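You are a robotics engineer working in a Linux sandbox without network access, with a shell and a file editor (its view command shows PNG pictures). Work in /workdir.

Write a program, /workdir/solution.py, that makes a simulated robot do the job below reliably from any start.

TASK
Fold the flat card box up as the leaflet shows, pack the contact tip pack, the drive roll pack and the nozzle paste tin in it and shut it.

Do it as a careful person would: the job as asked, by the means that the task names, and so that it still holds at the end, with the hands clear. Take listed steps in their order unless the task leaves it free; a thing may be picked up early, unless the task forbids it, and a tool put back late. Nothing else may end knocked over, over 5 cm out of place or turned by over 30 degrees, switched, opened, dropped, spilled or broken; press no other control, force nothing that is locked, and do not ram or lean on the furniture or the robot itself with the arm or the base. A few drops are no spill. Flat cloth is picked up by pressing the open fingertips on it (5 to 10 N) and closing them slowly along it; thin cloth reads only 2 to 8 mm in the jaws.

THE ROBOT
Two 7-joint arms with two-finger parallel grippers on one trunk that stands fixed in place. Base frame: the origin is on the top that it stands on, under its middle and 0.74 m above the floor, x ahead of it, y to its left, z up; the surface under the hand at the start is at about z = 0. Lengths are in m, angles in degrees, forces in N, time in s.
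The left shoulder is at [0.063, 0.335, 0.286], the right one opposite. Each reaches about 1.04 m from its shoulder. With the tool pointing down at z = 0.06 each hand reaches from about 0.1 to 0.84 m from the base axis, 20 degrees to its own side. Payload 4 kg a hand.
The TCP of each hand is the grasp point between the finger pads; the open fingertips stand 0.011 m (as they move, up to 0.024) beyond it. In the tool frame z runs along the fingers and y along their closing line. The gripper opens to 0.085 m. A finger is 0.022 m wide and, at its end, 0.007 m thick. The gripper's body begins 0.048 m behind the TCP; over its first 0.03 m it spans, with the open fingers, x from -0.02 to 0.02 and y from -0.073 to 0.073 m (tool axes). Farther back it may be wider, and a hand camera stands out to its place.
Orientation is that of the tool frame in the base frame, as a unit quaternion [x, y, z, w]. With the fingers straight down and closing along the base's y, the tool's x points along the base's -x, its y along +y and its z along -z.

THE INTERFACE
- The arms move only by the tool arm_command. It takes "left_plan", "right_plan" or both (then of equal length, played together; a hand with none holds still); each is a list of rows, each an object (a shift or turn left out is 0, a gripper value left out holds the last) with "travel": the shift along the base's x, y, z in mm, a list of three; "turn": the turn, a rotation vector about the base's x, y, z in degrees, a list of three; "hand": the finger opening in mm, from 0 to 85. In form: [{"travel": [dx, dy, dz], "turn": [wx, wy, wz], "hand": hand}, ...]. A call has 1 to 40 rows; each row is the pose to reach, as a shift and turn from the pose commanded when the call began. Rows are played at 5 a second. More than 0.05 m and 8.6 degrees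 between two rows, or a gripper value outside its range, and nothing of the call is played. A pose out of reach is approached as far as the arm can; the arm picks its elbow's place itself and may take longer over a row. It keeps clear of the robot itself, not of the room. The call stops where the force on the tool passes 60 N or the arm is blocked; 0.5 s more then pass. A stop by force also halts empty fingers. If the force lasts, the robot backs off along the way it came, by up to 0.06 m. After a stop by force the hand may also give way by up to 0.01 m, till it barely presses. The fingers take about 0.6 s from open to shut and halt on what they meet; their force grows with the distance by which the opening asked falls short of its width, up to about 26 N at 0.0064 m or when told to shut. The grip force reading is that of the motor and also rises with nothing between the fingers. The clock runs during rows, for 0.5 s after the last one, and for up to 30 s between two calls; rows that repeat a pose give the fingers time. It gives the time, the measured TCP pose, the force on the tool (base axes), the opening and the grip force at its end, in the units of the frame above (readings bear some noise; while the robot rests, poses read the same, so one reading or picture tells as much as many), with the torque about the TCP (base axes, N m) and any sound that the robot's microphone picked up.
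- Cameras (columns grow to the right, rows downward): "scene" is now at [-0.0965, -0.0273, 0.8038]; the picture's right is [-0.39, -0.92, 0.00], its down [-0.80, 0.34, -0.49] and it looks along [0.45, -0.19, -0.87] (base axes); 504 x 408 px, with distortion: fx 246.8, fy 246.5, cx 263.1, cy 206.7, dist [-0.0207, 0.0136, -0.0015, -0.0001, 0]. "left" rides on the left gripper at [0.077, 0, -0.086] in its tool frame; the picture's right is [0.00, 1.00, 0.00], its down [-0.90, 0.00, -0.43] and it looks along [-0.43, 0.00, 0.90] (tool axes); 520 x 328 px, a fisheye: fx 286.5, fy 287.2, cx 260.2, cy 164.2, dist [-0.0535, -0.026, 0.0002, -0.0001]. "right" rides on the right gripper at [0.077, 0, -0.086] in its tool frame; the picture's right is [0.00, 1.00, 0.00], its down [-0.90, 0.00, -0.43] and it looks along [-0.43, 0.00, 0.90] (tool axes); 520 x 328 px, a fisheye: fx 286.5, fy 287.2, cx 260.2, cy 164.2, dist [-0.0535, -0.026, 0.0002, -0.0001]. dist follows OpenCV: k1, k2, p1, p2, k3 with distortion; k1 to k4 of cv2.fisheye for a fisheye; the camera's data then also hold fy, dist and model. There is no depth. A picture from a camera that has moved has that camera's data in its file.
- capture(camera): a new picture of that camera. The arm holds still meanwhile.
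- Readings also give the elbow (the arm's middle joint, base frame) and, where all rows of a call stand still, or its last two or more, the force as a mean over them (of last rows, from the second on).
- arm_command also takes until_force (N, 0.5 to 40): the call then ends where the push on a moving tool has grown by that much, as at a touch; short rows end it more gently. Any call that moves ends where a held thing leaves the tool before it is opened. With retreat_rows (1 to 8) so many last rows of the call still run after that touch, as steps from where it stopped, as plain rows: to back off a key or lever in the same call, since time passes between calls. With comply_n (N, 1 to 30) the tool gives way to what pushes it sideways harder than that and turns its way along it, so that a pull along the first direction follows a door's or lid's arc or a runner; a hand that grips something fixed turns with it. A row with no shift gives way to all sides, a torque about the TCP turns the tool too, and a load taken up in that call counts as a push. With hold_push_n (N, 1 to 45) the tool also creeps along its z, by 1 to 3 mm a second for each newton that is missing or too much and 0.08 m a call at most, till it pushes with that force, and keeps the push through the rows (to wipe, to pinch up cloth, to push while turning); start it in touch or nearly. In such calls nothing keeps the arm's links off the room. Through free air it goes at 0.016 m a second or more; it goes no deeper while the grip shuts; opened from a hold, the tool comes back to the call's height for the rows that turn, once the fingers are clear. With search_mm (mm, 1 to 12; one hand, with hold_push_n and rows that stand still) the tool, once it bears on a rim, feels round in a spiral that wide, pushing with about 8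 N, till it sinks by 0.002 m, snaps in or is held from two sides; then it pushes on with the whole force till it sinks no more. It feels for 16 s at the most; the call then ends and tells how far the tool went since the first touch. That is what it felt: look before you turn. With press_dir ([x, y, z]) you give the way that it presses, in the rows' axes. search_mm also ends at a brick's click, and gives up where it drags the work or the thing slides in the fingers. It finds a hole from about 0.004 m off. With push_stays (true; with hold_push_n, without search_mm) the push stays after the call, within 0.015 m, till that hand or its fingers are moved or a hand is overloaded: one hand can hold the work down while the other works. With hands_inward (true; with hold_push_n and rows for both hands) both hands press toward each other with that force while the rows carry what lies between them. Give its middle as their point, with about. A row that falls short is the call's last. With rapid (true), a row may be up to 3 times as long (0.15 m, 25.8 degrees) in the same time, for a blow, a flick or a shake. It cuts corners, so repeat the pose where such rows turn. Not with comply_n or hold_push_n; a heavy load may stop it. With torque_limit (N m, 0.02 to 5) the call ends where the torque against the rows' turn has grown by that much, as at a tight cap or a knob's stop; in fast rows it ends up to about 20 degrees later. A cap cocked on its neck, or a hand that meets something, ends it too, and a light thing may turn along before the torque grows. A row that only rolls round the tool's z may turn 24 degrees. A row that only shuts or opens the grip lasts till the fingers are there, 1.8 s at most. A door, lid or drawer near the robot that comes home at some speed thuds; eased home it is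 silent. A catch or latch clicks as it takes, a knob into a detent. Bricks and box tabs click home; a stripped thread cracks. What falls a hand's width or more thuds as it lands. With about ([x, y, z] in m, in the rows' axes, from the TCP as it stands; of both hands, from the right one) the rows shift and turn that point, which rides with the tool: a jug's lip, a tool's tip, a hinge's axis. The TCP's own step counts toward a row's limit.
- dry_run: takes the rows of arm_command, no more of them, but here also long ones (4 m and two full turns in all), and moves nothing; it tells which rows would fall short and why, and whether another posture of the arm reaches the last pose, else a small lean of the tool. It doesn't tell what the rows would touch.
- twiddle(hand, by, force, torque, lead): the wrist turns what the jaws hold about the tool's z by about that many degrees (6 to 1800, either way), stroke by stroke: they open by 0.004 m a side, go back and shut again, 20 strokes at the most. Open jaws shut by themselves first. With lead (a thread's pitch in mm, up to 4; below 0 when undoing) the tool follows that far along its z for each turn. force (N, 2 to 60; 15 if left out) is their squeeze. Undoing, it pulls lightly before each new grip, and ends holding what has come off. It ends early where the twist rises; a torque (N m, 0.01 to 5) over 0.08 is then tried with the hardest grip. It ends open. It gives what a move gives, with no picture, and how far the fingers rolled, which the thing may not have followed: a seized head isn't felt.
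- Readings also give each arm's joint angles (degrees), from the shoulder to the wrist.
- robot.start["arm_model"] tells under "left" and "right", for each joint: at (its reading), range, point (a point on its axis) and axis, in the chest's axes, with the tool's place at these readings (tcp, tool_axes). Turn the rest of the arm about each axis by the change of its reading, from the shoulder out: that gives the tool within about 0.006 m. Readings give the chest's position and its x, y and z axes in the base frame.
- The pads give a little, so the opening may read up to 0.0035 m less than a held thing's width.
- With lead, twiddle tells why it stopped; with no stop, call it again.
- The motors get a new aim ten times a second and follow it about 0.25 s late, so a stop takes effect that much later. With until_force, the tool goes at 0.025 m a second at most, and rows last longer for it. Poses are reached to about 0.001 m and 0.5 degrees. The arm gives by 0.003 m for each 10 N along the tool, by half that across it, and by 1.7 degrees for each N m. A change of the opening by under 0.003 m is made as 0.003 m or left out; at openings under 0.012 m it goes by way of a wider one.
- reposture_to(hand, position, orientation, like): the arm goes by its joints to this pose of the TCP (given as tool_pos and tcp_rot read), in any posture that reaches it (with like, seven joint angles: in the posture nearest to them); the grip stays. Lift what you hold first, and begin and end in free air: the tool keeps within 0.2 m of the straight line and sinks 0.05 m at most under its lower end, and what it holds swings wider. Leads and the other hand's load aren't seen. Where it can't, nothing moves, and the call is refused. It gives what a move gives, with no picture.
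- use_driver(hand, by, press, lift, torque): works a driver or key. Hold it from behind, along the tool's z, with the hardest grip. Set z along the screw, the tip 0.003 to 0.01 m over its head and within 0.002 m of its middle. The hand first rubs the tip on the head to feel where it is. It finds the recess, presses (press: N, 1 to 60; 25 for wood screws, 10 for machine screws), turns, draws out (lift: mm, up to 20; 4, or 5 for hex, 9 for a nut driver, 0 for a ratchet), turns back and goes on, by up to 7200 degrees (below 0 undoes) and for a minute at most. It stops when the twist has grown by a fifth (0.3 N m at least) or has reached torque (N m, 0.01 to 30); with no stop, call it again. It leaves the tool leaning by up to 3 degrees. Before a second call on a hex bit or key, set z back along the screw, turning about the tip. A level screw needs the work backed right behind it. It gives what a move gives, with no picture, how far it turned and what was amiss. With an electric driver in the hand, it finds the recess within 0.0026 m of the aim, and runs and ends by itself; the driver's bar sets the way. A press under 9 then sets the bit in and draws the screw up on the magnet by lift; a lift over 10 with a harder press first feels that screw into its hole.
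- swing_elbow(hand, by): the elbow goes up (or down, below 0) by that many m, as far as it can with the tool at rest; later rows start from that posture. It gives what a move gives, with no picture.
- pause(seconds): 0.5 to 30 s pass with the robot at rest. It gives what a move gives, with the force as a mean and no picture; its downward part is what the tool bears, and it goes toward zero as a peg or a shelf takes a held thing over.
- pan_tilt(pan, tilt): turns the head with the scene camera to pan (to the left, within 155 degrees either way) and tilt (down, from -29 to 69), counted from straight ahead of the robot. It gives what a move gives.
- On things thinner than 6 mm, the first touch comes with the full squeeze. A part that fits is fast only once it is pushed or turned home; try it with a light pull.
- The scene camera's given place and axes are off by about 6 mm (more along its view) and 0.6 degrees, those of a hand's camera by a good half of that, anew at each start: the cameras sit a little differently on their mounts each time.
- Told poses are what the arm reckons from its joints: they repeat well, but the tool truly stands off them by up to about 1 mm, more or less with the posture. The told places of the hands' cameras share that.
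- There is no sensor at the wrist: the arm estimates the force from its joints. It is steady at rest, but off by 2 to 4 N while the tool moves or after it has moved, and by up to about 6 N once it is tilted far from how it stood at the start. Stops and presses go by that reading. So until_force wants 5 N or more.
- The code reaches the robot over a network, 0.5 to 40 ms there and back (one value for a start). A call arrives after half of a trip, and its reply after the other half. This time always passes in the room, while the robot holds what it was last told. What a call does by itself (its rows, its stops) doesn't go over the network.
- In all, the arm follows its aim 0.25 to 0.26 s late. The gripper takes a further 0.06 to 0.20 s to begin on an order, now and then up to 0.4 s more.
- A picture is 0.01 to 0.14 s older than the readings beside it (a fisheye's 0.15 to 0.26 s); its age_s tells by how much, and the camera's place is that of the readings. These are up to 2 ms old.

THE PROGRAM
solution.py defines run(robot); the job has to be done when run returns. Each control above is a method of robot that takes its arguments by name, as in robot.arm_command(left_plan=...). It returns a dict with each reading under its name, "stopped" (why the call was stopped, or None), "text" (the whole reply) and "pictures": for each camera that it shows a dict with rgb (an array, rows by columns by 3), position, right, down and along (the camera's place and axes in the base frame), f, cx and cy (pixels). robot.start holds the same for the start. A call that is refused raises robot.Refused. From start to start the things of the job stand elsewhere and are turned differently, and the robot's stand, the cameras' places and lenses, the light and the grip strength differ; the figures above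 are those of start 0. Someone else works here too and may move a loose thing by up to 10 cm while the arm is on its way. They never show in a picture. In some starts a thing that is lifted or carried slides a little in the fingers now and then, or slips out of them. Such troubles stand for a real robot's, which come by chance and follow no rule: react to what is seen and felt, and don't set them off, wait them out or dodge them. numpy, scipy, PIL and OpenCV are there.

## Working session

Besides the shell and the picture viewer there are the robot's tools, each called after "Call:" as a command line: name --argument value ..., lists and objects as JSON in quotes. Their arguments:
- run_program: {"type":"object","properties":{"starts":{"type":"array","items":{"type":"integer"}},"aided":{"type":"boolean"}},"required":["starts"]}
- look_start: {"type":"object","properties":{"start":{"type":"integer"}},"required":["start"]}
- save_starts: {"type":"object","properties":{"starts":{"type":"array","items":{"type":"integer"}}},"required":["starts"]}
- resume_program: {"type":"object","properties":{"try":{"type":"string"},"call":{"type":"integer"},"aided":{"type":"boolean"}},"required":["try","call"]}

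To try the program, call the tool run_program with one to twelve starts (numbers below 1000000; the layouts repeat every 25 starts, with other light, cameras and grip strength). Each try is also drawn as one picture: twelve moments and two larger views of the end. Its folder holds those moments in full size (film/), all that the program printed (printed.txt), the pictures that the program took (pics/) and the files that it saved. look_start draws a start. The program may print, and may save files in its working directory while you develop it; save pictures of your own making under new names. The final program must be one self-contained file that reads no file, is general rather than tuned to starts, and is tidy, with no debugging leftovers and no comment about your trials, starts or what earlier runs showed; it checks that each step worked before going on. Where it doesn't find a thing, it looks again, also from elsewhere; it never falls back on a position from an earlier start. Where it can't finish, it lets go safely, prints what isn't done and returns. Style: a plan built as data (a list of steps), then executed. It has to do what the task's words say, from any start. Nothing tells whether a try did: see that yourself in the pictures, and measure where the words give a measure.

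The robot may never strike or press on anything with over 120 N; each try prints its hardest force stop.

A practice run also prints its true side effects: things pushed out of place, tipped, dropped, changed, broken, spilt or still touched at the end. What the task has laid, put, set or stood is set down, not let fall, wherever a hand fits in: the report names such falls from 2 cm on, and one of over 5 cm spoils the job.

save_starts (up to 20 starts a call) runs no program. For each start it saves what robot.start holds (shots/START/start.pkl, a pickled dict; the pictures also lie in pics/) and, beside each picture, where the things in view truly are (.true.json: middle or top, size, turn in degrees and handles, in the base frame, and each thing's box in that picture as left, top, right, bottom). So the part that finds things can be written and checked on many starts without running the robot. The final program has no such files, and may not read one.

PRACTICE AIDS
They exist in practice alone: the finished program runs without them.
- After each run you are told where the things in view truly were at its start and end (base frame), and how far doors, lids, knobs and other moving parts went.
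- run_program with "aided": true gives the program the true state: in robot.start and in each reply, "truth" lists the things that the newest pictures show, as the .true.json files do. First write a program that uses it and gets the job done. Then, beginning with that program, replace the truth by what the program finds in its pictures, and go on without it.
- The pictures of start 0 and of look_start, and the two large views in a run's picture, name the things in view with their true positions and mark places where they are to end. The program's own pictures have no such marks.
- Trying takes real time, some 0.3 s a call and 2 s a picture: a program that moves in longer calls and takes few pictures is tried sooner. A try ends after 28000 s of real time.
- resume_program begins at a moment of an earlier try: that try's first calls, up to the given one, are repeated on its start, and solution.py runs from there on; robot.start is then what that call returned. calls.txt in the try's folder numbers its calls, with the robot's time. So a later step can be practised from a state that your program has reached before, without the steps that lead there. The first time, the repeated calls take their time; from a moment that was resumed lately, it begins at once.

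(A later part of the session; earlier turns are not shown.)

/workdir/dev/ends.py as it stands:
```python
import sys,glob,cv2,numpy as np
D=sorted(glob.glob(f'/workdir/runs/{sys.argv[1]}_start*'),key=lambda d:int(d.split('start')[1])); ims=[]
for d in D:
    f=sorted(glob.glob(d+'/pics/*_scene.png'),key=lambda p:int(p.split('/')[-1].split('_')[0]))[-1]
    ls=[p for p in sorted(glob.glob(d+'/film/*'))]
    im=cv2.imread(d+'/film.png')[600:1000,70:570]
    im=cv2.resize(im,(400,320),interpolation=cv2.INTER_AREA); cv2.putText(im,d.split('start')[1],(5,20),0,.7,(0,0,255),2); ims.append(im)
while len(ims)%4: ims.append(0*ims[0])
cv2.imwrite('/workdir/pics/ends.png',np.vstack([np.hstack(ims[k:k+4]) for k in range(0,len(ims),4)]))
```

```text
truly, parts that move: flat card box left front ear turns from 90 (shut) to 0 (open) degrees: -0 at the start, -73.2 to 172 on the way, 89.6 at the end; flat card box left side turns from 90 (shut) to 0 (open) degrees: -0 at the start, -0 to 159.4 on the way, 89.9 at the end; flat card box inner wall turns from 90 (shut) to 0 (open) degrees: -0 at the start, -0 to 109.3 on the way, 97.1 at the end; flat card box wall top turns from 90 (shut) to 0 (open) degrees: -0 at the start, -0 to 97.9 on the way, 82.1 at the end; flat card box front wall turns from 90 (shut) to 0 (open) degrees: -0 at the start, -0.1 to 90.5 on the way, 89.5 at the end; flat card box left back ear turns from 90 (shut) to 0 (open) degrees: 0 at the start, -73.1 to 172 on the way, 93.4 at the end; flat card box right back ear turns from 90 (shut) to 0 (open) degrees: 0 at the start, -74.1 to 172 on the way, 91.7 at the end; flat card box right lid wing turns from 90 (shut) to 0 (open) degrees: 0 at the start, 0 to 157.2 on the way, 92.1 at the end
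Done: raise the right side
Done: raise the left side
Done: fold the left back ear in
Done: fold the right front ear in
Done: fold the left front ear in
Done: fold the right back ear in
Done: roll the front wall over the ears and lock it
Done: bend the lid's flap up as a handle
Done: fold the back wall up and lay the lid back
Done: fold the lid's left wing
Done: fold the lid's flap
Done: fold the lid's right wing
Done: pack the contact tip pack
Done: pack the drive roll pack
Setback: the arm stopped in row 3 (right hand): the held thing left the tool; the commanded pose is now the measured one
Setback: the nozzle paste tin is nowhere to be seen
Setback: there is no free route for the arms
Setback: the nozzle paste tin is nowhere to be seen
Setback: the nozzle paste tin is nowhere to be seen
Setback: the nozzle paste tin is nowhere to be seen
Setback: the nozzle paste tin is nowhere to be seen
Setback: the nozzle paste tin is nowhere to be seen
Setback: the nozzle paste tin is nowhere to be seen
Setback: the nozzle paste tin is nowhere to be seen
Not done: pack the nozzle paste tin
Not done: shut the lid and tuck it in

start 85015: the program ran to its end; ended at 993 s after 654 calls; force stops 0; side effects: none; picture: runs/103_start85015/film.png
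truly, at the start (base frame, m): flat card box middle [0.293, -0.336, 0.002], turned 67.0 degrees; contact tip pack middle [0.39, -0.644, 0.009], turned -110.0 degrees; flat card box inside top [0.292, -0.335, 0.003], turned 67.0 degrees; drive roll pack middle [0.484, -0.592, 0.009], turned 177.0 degrees; nozzle paste tin middle [0.279, -0.549, 0.01], turned 110.0 degrees; leaflet middle [0.516, -0.125, 0.133], turned -53.0 degrees; flat card box left front ear middle [0.344, -0.48, 0.002], turned to -0.0 degrees (shut 90.0, open 0.0); flat card box inner wall middle [0.443, -0.399, 0.002], turned to -0.0 degrees (shut 90.0, open 0.0); flat card box wall top middle [0.416, -0.388, 0.002], turned to -0.0 degrees (shut 90.0, open 0.0); flat card box front wall middle [0.388, -0.376, 0.002], turned to -0.0 degrees (shut 90.0, open 0.0); flat card box left side middle [0.249, -0.44, 0.002], turned to -0.0 degrees (shut 90.0, open 0.0); flat card box right front ear middle [0.432, -0.272, 0.002], turned to -0.0 degrees (shut 90.0, open 0.0); flat card box right side middle [0.337, -0.232, 0.002], turned to -0.0 degrees (shut 90.0, open 0.0); flat card box left back ear middle [0.155, -0.4, 0.002], turned to 0.0 degrees (shut 90.0, open 0.0)
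truly, at the end (base frame, m): flat card box wall top middle [0.372, -0.311, 0.055], turned to 81.0 degrees (shut 90.0, open 0.0); flat card box right back ear middle [0.326, -0.16, 0.028], turned to 89.8 degrees (shut 90.0, open 0.0); leaflet middle [0.516, -0.125, 0.133], turned -53.0 degrees; flat card box front wall middle [0.374, -0.313, 0.028], turned to 89.5 degrees (shut 90.0, open 0.0); flat card box inner wall middle [0.37, -0.308, 0.029], turned to 98.2 degrees (shut 90.0, open 0.0); flat card box lid flap middle [0.367, -0.304, 0.029], turned to 86.2 degrees (shut 90.0, open 0.0); flat card box back wall middle [0.278, -0.192, 0.028], turned to 87.7 degrees (shut 90.0, open 0.0); flat card box lid middle [0.322, -0.248, 0.053], turned to 93.6 degrees (shut 90.0, open 0.0); flat card box right lid wing middle [0.387, -0.199, 0.032], turned to 92.8 degrees (shut 90.0, open 0.0); flat card box left side middle [0.259, -0.306, 0.028], turned to 91.2 degrees (shut 90.0, open 0.0); flat card box right side middle [0.394, -0.199, 0.028], turned to 89.7 degrees (shut 90.0, open 0.0)
truly, parts that move: flat card box left front ear turns from 90 (shut) to 0 (open) degrees: -0 at the start, -73 to 172 on the way, 89.6 at the end; flat card box inner wall turns from 90 (shut) to 0 (open) degrees: -0 at the start, -0 to 108.3 on the way, 98.2 at the end; flat card box wall top turns from 90 (shut) to 0 (open) degrees: -0 at the start, -0 to 98.2 on the way, 81 at the end; flat card box front wall turns from 90 (shut) to 0 (open) degrees: -0 at the start, -0.1 to 90.5 on the way, 89.5 at the end; flat card box left side turns from 90 (shut) to 0 (open) degrees: -0 at the start, -0 to 159.3 on the way, 91.2 at the end; flat card box right front ear turns from 90 (shut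) to 0 (open) degrees: -0 at the start, -70.6 to 172 on the way, 89.6 at the end; flat card box right side turns from 90 (shut) to 0 (open) degrees: -0 at the start, -0 to 158.6 on the way, 89.7 at the end; flat card box left back ear turns from 90 (shut) to 0 (open) degrees: 0 at the start, -73 to 172 on the way, 90.4 at the end
Done: raise the right side
Done: raise the left side
Done: fold the right back ear in
Done: fold the left front ear in
Done: fold the right front ear in
Done: fold the left back ear in
Done: roll the front wall over the ears and lock it
Done: bend the lid's flap up as a handle
Done: fold the back wall up and lay the lid back
Done: fold the lid's left wing
Done: fold the lid's flap
Done: fold the lid's right wing
Done: pack the contact tip pack
Done: pack the drive roll pack
Done: pack the nozzle paste tin
Done: shut the lid and tuck it in

start 86023: the program ran to its end; ended at 1111 s after 705 calls; force stops 0; side effects: none; picture: runs/103_start86023/film.png
truly, at the start (base frame, m): flat card box middle [0.285, -0.389, 0.002], turned 67.0 degrees; contact tip pack middle [0.421, -0.58, 0.009], turned 138.0 degrees; flat card box inside top [0.283, -0.389, 0.003], turned 67.0 degrees; drive roll pack middle [0.578, -0.458, 0.009], turned 43.0 degrees; nozzle paste tin middle [0.557, -0.653, 0.01], turned 24.0 degrees; leaflet middle [0.43, -0.158, 0.133], turned -42.0 degrees; flat card box front wall middle [0.38, -0.429, 0.002], turned to -0.0 degrees (shut 90.0, open 0.0); flat card box wall top middle [0.408, -0.441, 0.002], turned to -0.0 degrees (shut 90.0, open 0.0); flat card box inner wall middle [0.435, -0.452, 0.002], turned to -0.0 degrees (shut 90.0, open 0.0); flat card box left front ear middle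 [0.336, -0.533, 0.002], turned to -0.0 degrees (shut 90.0, open 0.0); flat card box right front ear middle [0.423, -0.325, 0.002], turned to -0.0 degrees (shut 90.0, open 0.0); flat card box left side middle [0.241, -0.494, 0.002], turned to -0.0 degrees (shut 90.0, open 0.0); flat card box right side middle [0.328, -0.285, 0.002], turned to -0.0 degrees (shut 90.0, open 0.0); flat card box back wall middle [0.19, -0.35, 0.002], turned to -0.0 degrees (shut 90.0, open 0.0); flat card box left back ear middle [0.147, -0.454, 0.002], turned to 0.0 degrees (shut 90.0, open 0.0); flat card box right back ear middle [0.234, -0.246, 0.002], turned to 0.0 degrees (shut 90.0, open 0.0)
truly, at the end (base frame, m): flat card box middle [0.298, -0.357, 0.002], turned -129.0 degrees; leaflet middle [0.43, -0.158, 0.133], turned -42.0 degrees; flat card box wall top middle [0.241, -0.311, 0.055], turned to 83.5 degrees (shut 90.0, open 0.0); flat card box front wall middle [0.239, -0.309, 0.028], turned to 89.5 degrees (shut 90.0, open 0.0); flat card box left side middle [0.353, -0.29, 0.028], turned to 90.7 degrees (shut 90.0, open 0.0); flat card box lid flap middle [0.248, -0.316, 0.032], turned to 87.3 degrees (shut 90.0, open 0.0); flat card box lid middle [0.304, -0.362, 0.054], turned to 92.5 degrees (shut 90.0, open 0.0)
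truly, parts that move: flat card box front wall turns from 90 (shut) to 0 (open) degrees: -0 at the start, -0.1 to 91.1 on the way, 89.5 at the end; flat card box wall top turns from 90 (shut) to 0 (open) degrees: -0 at the start, -0 to 98.6 on the way, 83.5 at the end; flat card box inner wall turns from 90 (shut) to 0 (open) degrees: -0 at the start, -0 to 108.9 on the way, 95.7 at the end; flat card box left front ear turns from 90 (shut) to 0 (open) degrees: -0 at the start, -73.1 to 172.1 on the way, 89.6 at the end; flat card box right front ear turns from 90 (shut) to 0 (open) degrees: -0 at the start, -74.9 to 172 on the way, 89.6 at the end; flat card box left side turns from 90 (shut) to 0 (open) degrees: -0 at the start, -0 to 159.3 on the way, 90.7 at the end; flat card box right side turns from 90 (shut) to 0 (open) degrees: -0 at the start, -0 to 159.9 on the way, 90.7 at the end; flat card box back wall turns from 90 (shut) to 0 (open) degrees: -0 at the start, -1.7 to 90.5 on the way, 87.7 at the end
Done: raise the left side
Done: raise the right side
Done: fold the right back ear in
Done: fold the left front ear in
Done: fold the right front ear in
Done: fold the left back ear in
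Done: roll the front wall over the ears and lock it
Done: bend the lid's flap up as a handle
Done: set the contact tip pack aside
Setback: the arm stopped (right hand): the held thing left the tool; the commanded pose is now the measured one
Once more: set the drive roll pack aside
Done: set the drive roll pack aside
Done: fold the back wall up and lay the lid back
Done: fold the lid's right wing
Done: fold the lid's flap
Done: fold the lid's left wing
Setback: the arm stopped in row 3 (right hand): the held thing left the tool; the commanded pose is now the measured one
Once more: pack the contact tip pack
Done: pack the contact tip pack
Done: pack the drive roll pack
Done: pack the nozzle paste tin
Done: shut the lid and tuck it in

start 87024: the program ran to its end; ended at 948 s after 632 calls; force stops 0; side effects: none; picture: runs/103_start87024/film.png
truly, at the start (base frame, m): flat card box middle [0.255, -0.331, 0.002], turned 54.0 degrees; contact tip pack middle [0.461, -0.638, 0.009], turned -64.0 degrees; flat card box inside top [0.254, -0.33, 0.003], turned 54.0 degrees; drive roll pack middle [0.421, -0.558, 0.009], turned -140.0 degrees; nozzle paste tin middle [0.551, -0.564, 0.01], turned 108.0 degrees; leaflet middle [0.45, -0.132, 0.133], turned -49.0 degrees; flat card box inner wall middle [0.387, -0.427, 0.002], turned to -0.0 degrees (shut 90.0, open 0.0); flat card box wall top middle [0.363, -0.41, 0.002], turned to -0.0 degrees (shut 90.0, open 0.0); flat card box front wall middle [0.339, -0.392, 0.002], turned to -0.0 degrees (shut 90.0, open 0.0); flat card box left front ear middle [0.272, -0.483, 0.002], turned to -0.0 degrees (shut 90.0, open 0.0); flat card box right front ear middle [0.405, -0.3, 0.002], turned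 to -0.0 degrees (shut 90.0, open 0.0); flat card box left side middle [0.189, -0.423, 0.002], turned to -0.0 degrees (shut 90.0, open 0.0); flat card box right side middle [0.322, -0.24, 0.002], turned to -0.0 degrees (shut 90.0, open 0.0); flat card box right back ear middle [0.239, -0.18, 0.002], turned to 0.0 degrees (shut 90.0, open 0.0)
truly, at the end (base frame, m): flat card box middle [0.34, -0.374, 0.002], turned 155.0 degrees; flat card box lid middle [0.336, -0.381, 0.055], turned to 92.0 degrees (shut 90.0, open 0.0); flat card box left lid wing middle [0.411, -0.412, 0.035], turned to 93.3 degrees (shut 90.0, open 0.0); flat card box left side middle [0.418, -0.411, 0.028], turned to 89.6 degrees (shut 90.0, open 0.0); flat card box back wall middle [0.306, -0.444, 0.028], turned to 87.7 degrees (shut 90.0, open 0.0); flat card box wall top middle [0.371, -0.308, 0.055], turned to 82.3 degrees (shut 90.0, open 0.0); flat card box lid flap middle [0.368, -0.315, 0.033], turned to 87.7 degrees (shut 90.0, open 0.0); flat card box inner wall middle [0.369, -0.311, 0.029], turned to 96.8 degrees (shut 90.0, open 0.0); flat card box front wall middle [0.372, -0.305, 0.028], turned to 89.5 degrees (shut 90.0, open 0.0); flat card box right side middle [0.262, -0.337, 0.028], turned to 91.2 degrees (shut 90.0, open 0.0); leaflet middle [0.45, -0.132, 0.133], turned -49.0 degrees
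truly, parts that move: flat card box inner wall turns from 90 (shut) to 0 (open) degrees: -0 at the start, -0 to 108.9 on the way, 96.8 at the end; flat card box wall top turns from 90 (shut) to 0 (open) degrees: -0 at the start, -0 to 98.5 on the way, 82.3 at the end; flat card box front wall turns from 90 (shut) to 0 (open) degrees: -0 at the start, -0.1 to 91 on the way, 89.5 at the end; flat card box left front ear turns from 90 (shut) to 0 (open) degrees: -0 at the start, -74.2 to 172 on the way, 89.6 at the end; flat card box right front ear turns from 90 (shut) to 0 (open) degrees: -0 at the start, -75.5 to 172 on the way, 89.6 at the end; flat card box left side turns from 90 (shut) to 0 (open) degrees: -0 at the start, -0 to 159.7 on the way, 89.6 at the end; flat card box right side turns from 90 (shut) to 0 (open) degrees: -0 at the start, -0 to 160.1 on the way, 91.2 at the end; flat card box right back ear turns from 90 (shut) to 0 (open) degrees: 0 at the start, -75.5 to 172 on the way, 91 at the end
Done: raise the right side
Done: raise the left side
Done: fold the left front ear in
Done: fold the right back ear in
Done: fold the left back ear in
Done: fold the right front ear in
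Done: roll the front wall over the ears and lock it
Done: bend the lid's flap up as a handle
Done: fold the back wall up and lay the lid back
Done: fold the lid's left wing
Done: fold the lid's flap
Done: fold the lid's right wing
Done: pack the contact tip pack
Done: pack the drive roll pack
Done: pack the nozzle paste tin
Done: shut the lid and tuck it in
```

```bash
cd /workdir && export OMP_NUM_THREADS=1 OPENBLAS_NUM_THREADS=1 && python3 dev/ends.py 103; ls runs | tail -14; cat runs/103_start84005/printed.txt | tail -40; tail -40 runs/103_start84005/calls.txt | cut -c1-260
```

```text
102_start74022
102_start75004
103_start76001
103_start77009
103_start78013
103_start79016
103_start80017
103_start81018
103_start82020
103_start83003
103_start84005
103_start85015
103_start86023
103_start87024
Done: raise the right side
Done: raise the left side
Done: fold the left back ear in
Done: fold the right front ear in
Done: fold the left front ear in
Done: fold the right back ear in
Done: roll the front wall over the ears and lock it
Done: bend the lid's flap up as a handle
Done: fold the back wall up and lay the lid back
Done: fold the lid's left wing
Done: fold the lid's flap
Done: fold the lid's right wing
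Done: pack the contact tip pack
Done: pack the drive roll pack
Setback: the arm stopped in row 3 (right hand): the held thing left the tool; the commanded pose is now the measured one
Setback: the nozzle paste tin is nowhere to be seen
Setback: there is no free route for the arms
Setback: the nozzle paste tin is nowhere to be seen
Setback: the nozzle paste tin is nowhere to be seen
Setback: the nozzle paste tin is nowhere to be seen
Setback: the nozzle paste tin is nowhere to be seen
Setback: the nozzle paste tin is nowhere to be seen
Setback: the nozzle paste tin is nowhere to be seen
Setback: the nozzle paste tin is nowhere to be seen
Not done: pack the nozzle paste tin
Not done: shut the lid and tuck it in
1395 2211.2 s pan_tilt
1396 2212.2 s pause
1397 2212.2 s capture
1398 2212.3 s capture
1399 2218.5 s reposture_to
1400 2224.6 s reposture_to
1401 2225.3 s arm_command
1402 2227.6 s pan_tilt
1403 2228.6 s pause
1404 2228.6 s capture
1405 2228.7 s capture
1406 2232.7 s reposture_to
1407 2236.7 s reposture_to
1408 2237.4 s arm_command
1409 2238.6 s pan_tilt
1410 2239.6 s pause
1411 2239.6 s capture
1412 2239.7 s capture
1413 2242.6 s reposture_to
1414 2246.3 s reposture_to
1415 2249.3 s reposture_to
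1416 2251.7 s reposture_to
1417 2255.4 s arm_command
1418 2259.7 s reposture_to
1419 2262.3 s reposture_to
1420 2267.5 s reposture_to
1421 2268.2 s arm_command
1422 2269.6 s pan_tilt
1423 2270.6 s pause
1424 2270.6 s capture
1425 2270.7 s capture
1426 2276.8 s reposture_to
1427 2282.8 s reposture_to
1428 2283.5 s arm_command
1429 2284.7 s pan_tilt
1430 2285.7 s pause
1431 2285.7 s capture
1432 2285.7 s capture
1433 2287.9 s reposture_to
1434 2289.7 s reposture_to
```

View /workdir/pics/ends.png

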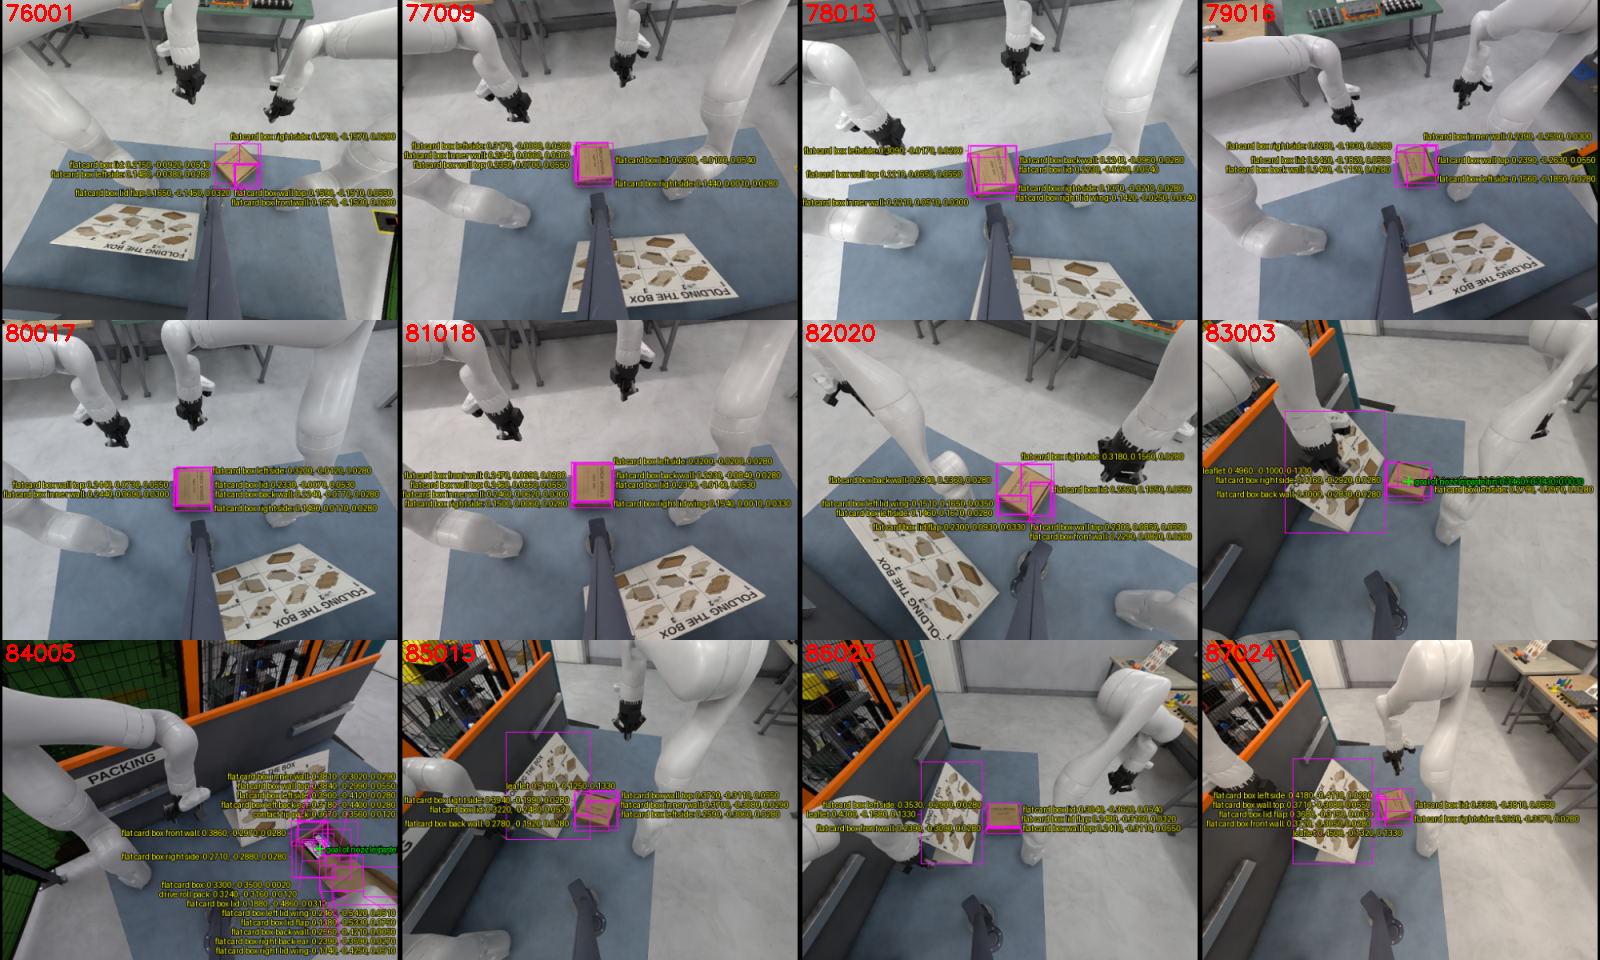

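```bash
cd /workdir && ls runs/103_start84005 runs/103_start84005/film | head -40; ls runs/103_start84005/pics | tail -80 | tr '\n' ' '; grep -n -i "left the tool\|stopped" runs/103_start84005/calls.txt | head; cat runs/103_start84005/calls.txt | sed -n 1180,1300p | cut -c1-200 | tr '\n' ';'
```

```text
runs/103_start84005:
calls.txt
film
film.png
pics
printed.txt
solution.py

runs/103_start84005/film:
00_0s.png
01_1313s.png
02_1539s.png
03_1762s.png
04_1847s.png
05_1952s.png
06_1993s.png
07_2071s.png
08_2111s.png
09_2154s.png
10_2229s.png
11_2290s.png
840_left.json 840_left.png 841_scene.json 841_scene.png 847_right.json 847_right.png 848_scene.json 848_scene.png 854_right.json 854_right.png 855_scene.json 855_scene.png 867_left.json 867_left.png 868_scene.json 868_scene.png 873_right.json 873_right.png 874_scene.json 874_scene.png 879_right.json 879_right.png 880_scene.json 880_scene.png 885_scene.json 885_scene.png 888_scene.json 888_scene.png 891_scene.json 891_scene.png 894_scene.json 894_scene.png 897_scene.json 897_scene.png 902_right.json 902_right.png 903_scene.json 903_scene.png 911_right.json 911_right.png 912_scene.json 912_scene.png 918_right.json 918_right.png 919_scene.json 919_scene.png 932_left.json 932_left.png 933_scene.json 933_scene.png 939_right.json 939_right.png 940_scene.json 940_scene.png 946_right.json 946_right.png 947_scene.json 947_scene.png 953_right.json 953_right.png 954_scene.json 954_scene.png 959_right.json 959_right.png 960_scene.json 960_scene.png 968_right.json 968_right.png 969_scene.json 969_scene.png 974_scene.json 974_scene.png 977_scene.json 977_scene.png 980_scene.json 980_scene.png 983_scene.json 983_scene.png 986_scene.json 986_scene.png 1180 1852.5 s reposture_to;1181 1853.2 s arm_command;1182 1854.4 s pan_tilt;1183 1855.4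 s pause;1184 1855.4 s capture;1185 1855.4 s capture;1186 1859.8 s reposture_to;1187 1864.0 s reposture_to;1188 1864.8 s arm_command;1189 1866.5 s pan_tilt;1190 1867.5 s pause;1191 1867.5 s capture;1192 1867.5 s capture;1193 1869.0 s reposture_to;1194 1873.5 s reposture_to;1195 1874.2 s arm_command;1196 1876.5 s pan_tilt;1197 1877.5 s pause;1198 1877.5 s capture;1199 1877.6 s capture;1200 1882.4 s reposture_to;1201 1886.9 s reposture_to;1202 1887.7 s arm_command;1203 1889.1 s pan_tilt;1204 1890.1 s pause;1205 1890.1 s capture;1206 1890.1 s capture;1207 1892.1 s reposture_to;1208 1894.0 s reposture_to;1209 1894.7 s arm_command;1210 1895.9 s pan_tilt;1211 1896.9 s pause;1212 1896.9 s capture;1213 1896.9 s capture;1214 1901.8 s reposture_to;1215 1905.2 s reposture_to;1216 1905.9 s arm_command;1217 1907.3 s pan_tilt;1218 1908.3 s pause;1219 1908.3 s capture;1220 1908.3 s capture;1221 1911.0 s reposture_to;1222 1917.6 s reposture_to;1223 1919.1 s reposture_to;1224 1921.2 s reposture_to;1225 1927.1 s reposture_to;1226 1932.8 s reposture_to;1227 1933.5 s arm_command;1228 1934.7 s pan_tilt;1229 1935.7 s pause;1230 1935.7 s capture;1231 1935.7 s capture;1232 1939.1 s reposture_to;1233 1943.4 s reposture_to;1234 1944.3 s reposture_to;1235 1947.0 s reposture_to;1236 1948.8 s reposture_to;1237 1951.4 s pan_tilt;1238 1952.4 s pause;1239 1952.4 s capture;1240 1954.3 s pan_tilt;1241 1955.3 s pause;1242 1955.3 s capture;1243 1957.2 s pan_tilt;1244 1958.2 s pause;1245 1958.2 s capture;1246 1960.0 s pan_tilt;1247 1961.0 s pause;1248 1961.0 s capture;1249 1962.9 s pan_tilt;1250 1963.9 s pause;1251 1963.9 s capture;1252 1966.7 s reposture_to;1253 1967.7 s reposture_to;1254 1972.1 s reposture_to;1255 1972.8 s arm_command;1256 1975.9 s pan_tilt;1257 1976.9 s pause;1258 1976.9 s capture;1259 1977.0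 s capture;1260 1980.8 s reposture_to;1261 1982.2 s reposture_to;1262 1982.9 s arm_command;1263 1984.1 s pan_tilt;1264 1985.1 s pause;1265 1985.2 s capture;1266 1985.2 s capture;1267 1986.9 s reposture_to;1268 1989.7 s reposture_to;1269 1990.4 s arm_command;1270 1991.6 s pan_tilt;1271 1992.6 s pause;1272 1992.6 s capture;1273 1992.6 s capture;1274 1995.4 s reposture_to;1275 1997.0 s reposture_to;1276 1999.1 s reposture_to;1277 2001.4 s reposture_to;1278 2002.1 s arm_command;1279 2003.3 s pan_tilt;1280 2004.3 s pause;1281 2004.3 s capture;1282 2004.3 s capture;1283 2008.0 s reposture_to;1284 2013.5 s reposture_to;1285 2015.7 s reposture_to;1286 2017.9 s reposture_to;1287 2019.8 s reposture_to;1288 2021.6 s reposture_to;1289 2024.2 s reposture_to;1290 2026.6 s reposture_to;1291 2030.1 s reposture_to;1292 2030.8 s arm_command;1293 2032.8 s pan_tilt;1294 2033.8 s pause;1295 2033.8 s capture;1296 2033.8 s capture;1297 2039.0 s reposture_to;1298 2041.1 s arm_command;1299 2044.0 s reposture_to;1300 2048.1 s reposture_to;
```

```bash
cd /workdir && grep -n "^class \|^def " src/i_steps.py
```

```text
7:class Fold:
52:class RaiseSide(Fold):
73:class FoldEar(Fold):
90:class RollFront(Fold):
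123:class CreaseBack(Fold):
146:class FoldLidEdge(Fold):
167:class ShutLid(Fold):
184:class Carry:
242:class Pack(Carry):
275:class SetAside(Carry):
302:def make_plan():
319:def next_step(cell, plan, unmoved):
340:def execute(cell, plan):
366:def run(robot):
```

```bash
cd /workdir && sed -n 180,400p src/i_steps.py
```

```text
        shut_lid(cell.rig, work.hand, Stroke(work, cell.scene.box), Stroke(choice.hold, cell.scene.box))
        cell.rig.nudge(work.hand, 60 * Z)


class Carry:
    """A step that takes an item from one place to another."""
    result = {}

    def __init__(self, name):
        self.name, self.tried = name, []

    def perform(self, cell, choice):
        pick, place = choice.work, choice.work.detail["place"]
        self.tried.append((pick.hand, pick.detail["grasp"]))
        self.pick_up(cell, pick)
        try:
            cell.rig.nudge(pick.hand, 80 * Z, carrying=True)
            cell.go(place)
            self.deliver(cell, place)
        except Trouble:
            if self.is_held(cell.rig, pick):
                self.put_back(cell, pick)
            raise

    def put_back(self, cell, pick):
        with suppress(Trouble):
            cell.go(pick)
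        cell.rig.nudge(pick.hand, -cell.rig.aim[pick.hand][2, 3] * Z, step=6, until_force=6)
        cell.rig.grip(pick.hand, pick.opening)

    @staticmethod
    def is_held(rig, way):
        return abs(rig.opening(way.hand) - way.detail["width"]) < 8

    def pick_up(self, cell, pick):
        rig = cell.rig
        cell.go(pick)
        rig.grip(pick.hand, pick.opening)
        above, down = cell.eyes.watch_item(self.name, pick.hand, within=25) @ pick.poses
        rig.move(pick.hand, above, shifted(down, 30 * Z))
        rig.move(pick.hand, down, step=8, until_force=8)
        if rig.aim[pick.hand][2, 3] < down[2, 3] + 5:
            rig.grip(pick.hand, 0)
        del cell.scene.items[self.name]
        if not self.is_held(rig, pick):
            rig.grip(pick.hand, pick.opening)
            raise Trouble(f"the fingers did not close on the {self.name}")

    def set_down(self, cell, place, leeway):
        rig, hand, (above, down) = cell.rig, place.hand, cell.scene.box @ place.poses
        rig.move(hand, above, carrying=True)
        if self.is_held(rig, place):
            rig.move(hand, shifted(down, -1.5 * Z), step=6, until_force=6)
        if not self.is_held(rig, place):
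            raise Trouble(f"the {self.name} slipped out of the fingers")
        if rig.aim[hand][2, 3] > down[2, 3] + leeway:
            raise Trouble(f"the {self.name} met something on its way down")
        log('   placed', rig.opening(hand), rig.force(hand), rig.measured(hand)[:3, 3] - down[:3, 3])
        rig.grip(hand, place.opening)
        rig.move(hand, above)


class Pack(Carry):
    def __init__(self, name, slot):
        super().__init__(name)
        self.slot = pose([*slot, CARD], turn(Z, 90))

    def __str__(self):
        return f"pack the {self.name}"

    def job(self, shape, scene):
        return PackingJob(self.name, [(self.slot, 0)], [(1, lean) for lean in (0, -12, 12, -24, 24)], self.tried, shape, scene)

    def crowding(self, scene):
        return {name for name, frame in scene.items.items() if apart(frame, scene.place_of(self.name))[0] < 100}

    def deliver(self, cell, place):
        cell.eyes.watch_box([place.hand], within=12)
        self.set_down(cell, place, 24)
        cell.packed[self.name] = place.detail["item"]
        cell.eyes.doubt(shift=2, yaw=1)

    def is_done(self, cell):
        way = None
        for _ in range(3 if self.name in cell.packed else 0):
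            found = cell.eyes.item_in_box(self.name)
            if found is not None:
                log('   in box', found[:2, 3], round(yaw_of(found)))
                cell.packed[self.name] = found
                return True
            way = cell.view(cell.scene.box[:3, 3], 270, unlike=way)
        cell.packed.pop(self.name, None)
        return False


class SetAside(Carry):
    """Moves an item that leaves too little room for other work, or that lies too awkwardly to be packed."""
    moved = False

    def __str__(self):
        return f"set the {self.name} aside"

    def crowding(self, scene):
        return set()

    def job(self, shape, scene):
        spots = bench_points(scene, 60)
        spots = spots[(scene.inset(spots) > 70) & (scene.distance(spots + 20 * Z) > 90) & (norm(spots - scene.box[:3, 3]) > 500)]
        now = scene.place_of(self.name)
        places = [(np.linalg.inv(scene.box) @ pose(spot, now[:3, :3]), norm(spot - now[:3, 3]) / 2000) for spot in spots]
        job = PackingJob(self.name, places, list(product((0, 1), (0, -20, 20, -38, 38))), self.tried, shape, scene)
        job.moves_with_box = False
        return job

    def deliver(self, cell, place):
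        self.set_down(cell, place, 8)
        cell.scene.items[self.name], self.moved = cell.scene.box @ place.detail["item"], True

    def is_done(self, cell):
        return self.moved or self.name in cell.packed


def make_plan():
    """The stages in the leaflet's order. The steps of one stage may be done in any order."""
    return [
        [RaiseSide(sx) for sx in (1, -1)],
        [FoldEar(sx, sy) for sx in (1, -1) for sy in (1, -1)],
        [RollFront()],
        [FoldLidEdge("bend the lid's flap up as a handle", "flap", (0, -25, 25), 94, 48, (36, 80))],
        [CreaseBack()],
        [FoldLidEdge("fold the lid's right wing", ("wing", 1), (20, 0), 161, 92, (86, 105)),
         FoldLidEdge("fold the lid's left wing", ("wing", -1), (-20, 0), 161, 92, (86, 105)),
         FoldLidEdge("fold the lid's flap", "flap", (0, -25, 25), 120, 65, (58, 76))],
        [Pack("contact tip pack", (-30, -25))],
        [Pack("drive roll pack", (30, -18))],
        [Pack("nozzle paste tin", (-24, 41))],
        [ShutLid()]]


def next_step(cell, plan, unmoved):
    """The step to do now and how. Items that leave no room for it are first set aside, if they are unmoved."""
    while True:
        crowding = plan[0][0].crowding(cell.scene) & unmoved
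        step, choice = cell.prepare(plan[0], plan[1] if len(plan) > 1 else [], bool(crowding))
        if choice.work:
            return step, choice
        if crowding:
            plan.insert(0, [SetAside(name) for name in sorted(crowding)])
            unmoved -= crowding
        elif isinstance(step, SetAside):
            del plan[0]
        else:
            cell.eyes.forget()
            unmoved.update(ITEMS)
            raise Trouble(f"the hands cannot get into place to {step}")


MOST_ATTEMPTS = 9


def execute(cell, plan):
    """Works through the plan, taking each step out of it once it is seen to be done."""
    attempts, unmoved = 0, set(ITEMS)
    while plan and attempts <= MOST_ATTEMPTS:
        save_state(cell, plan)
        try:
            cell.take_stock()
            step = next((step for step in plan[0] if step.is_done(cell)), None)
            if step:
                print(f"Done: {step}")
                log('   at', cell.rig.reading['clock'], cpu())
                cell.shape.update(step.result)
                plan[0].remove(step)
                plan[:], attempts = [stage for stage in plan if stage], attempts - 1 if isinstance(step, SetAside) else 0
                continue
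            if attempts < MOST_ATTEMPTS:
                step, choice = next_step(cell, plan, unmoved)
                if step.tried:
                    print(f"Once more: {step}")
                step.perform(cell, choice)
        except (Trouble, ValueError) as trouble:     # the latter comes from a search with nothing to choose from
            print(f"Setback: {trouble}")
            cell.let_go()
        attempts += 1


def run(robot):
    cell, plan = Cell(robot), make_plan()
    execute(cell, plan)
    with suppress(Trouble, ValueError):
        cell.stand_clear()
    for stage in plan:
        for step in stage:
            print(f"Not done: {step}")
```

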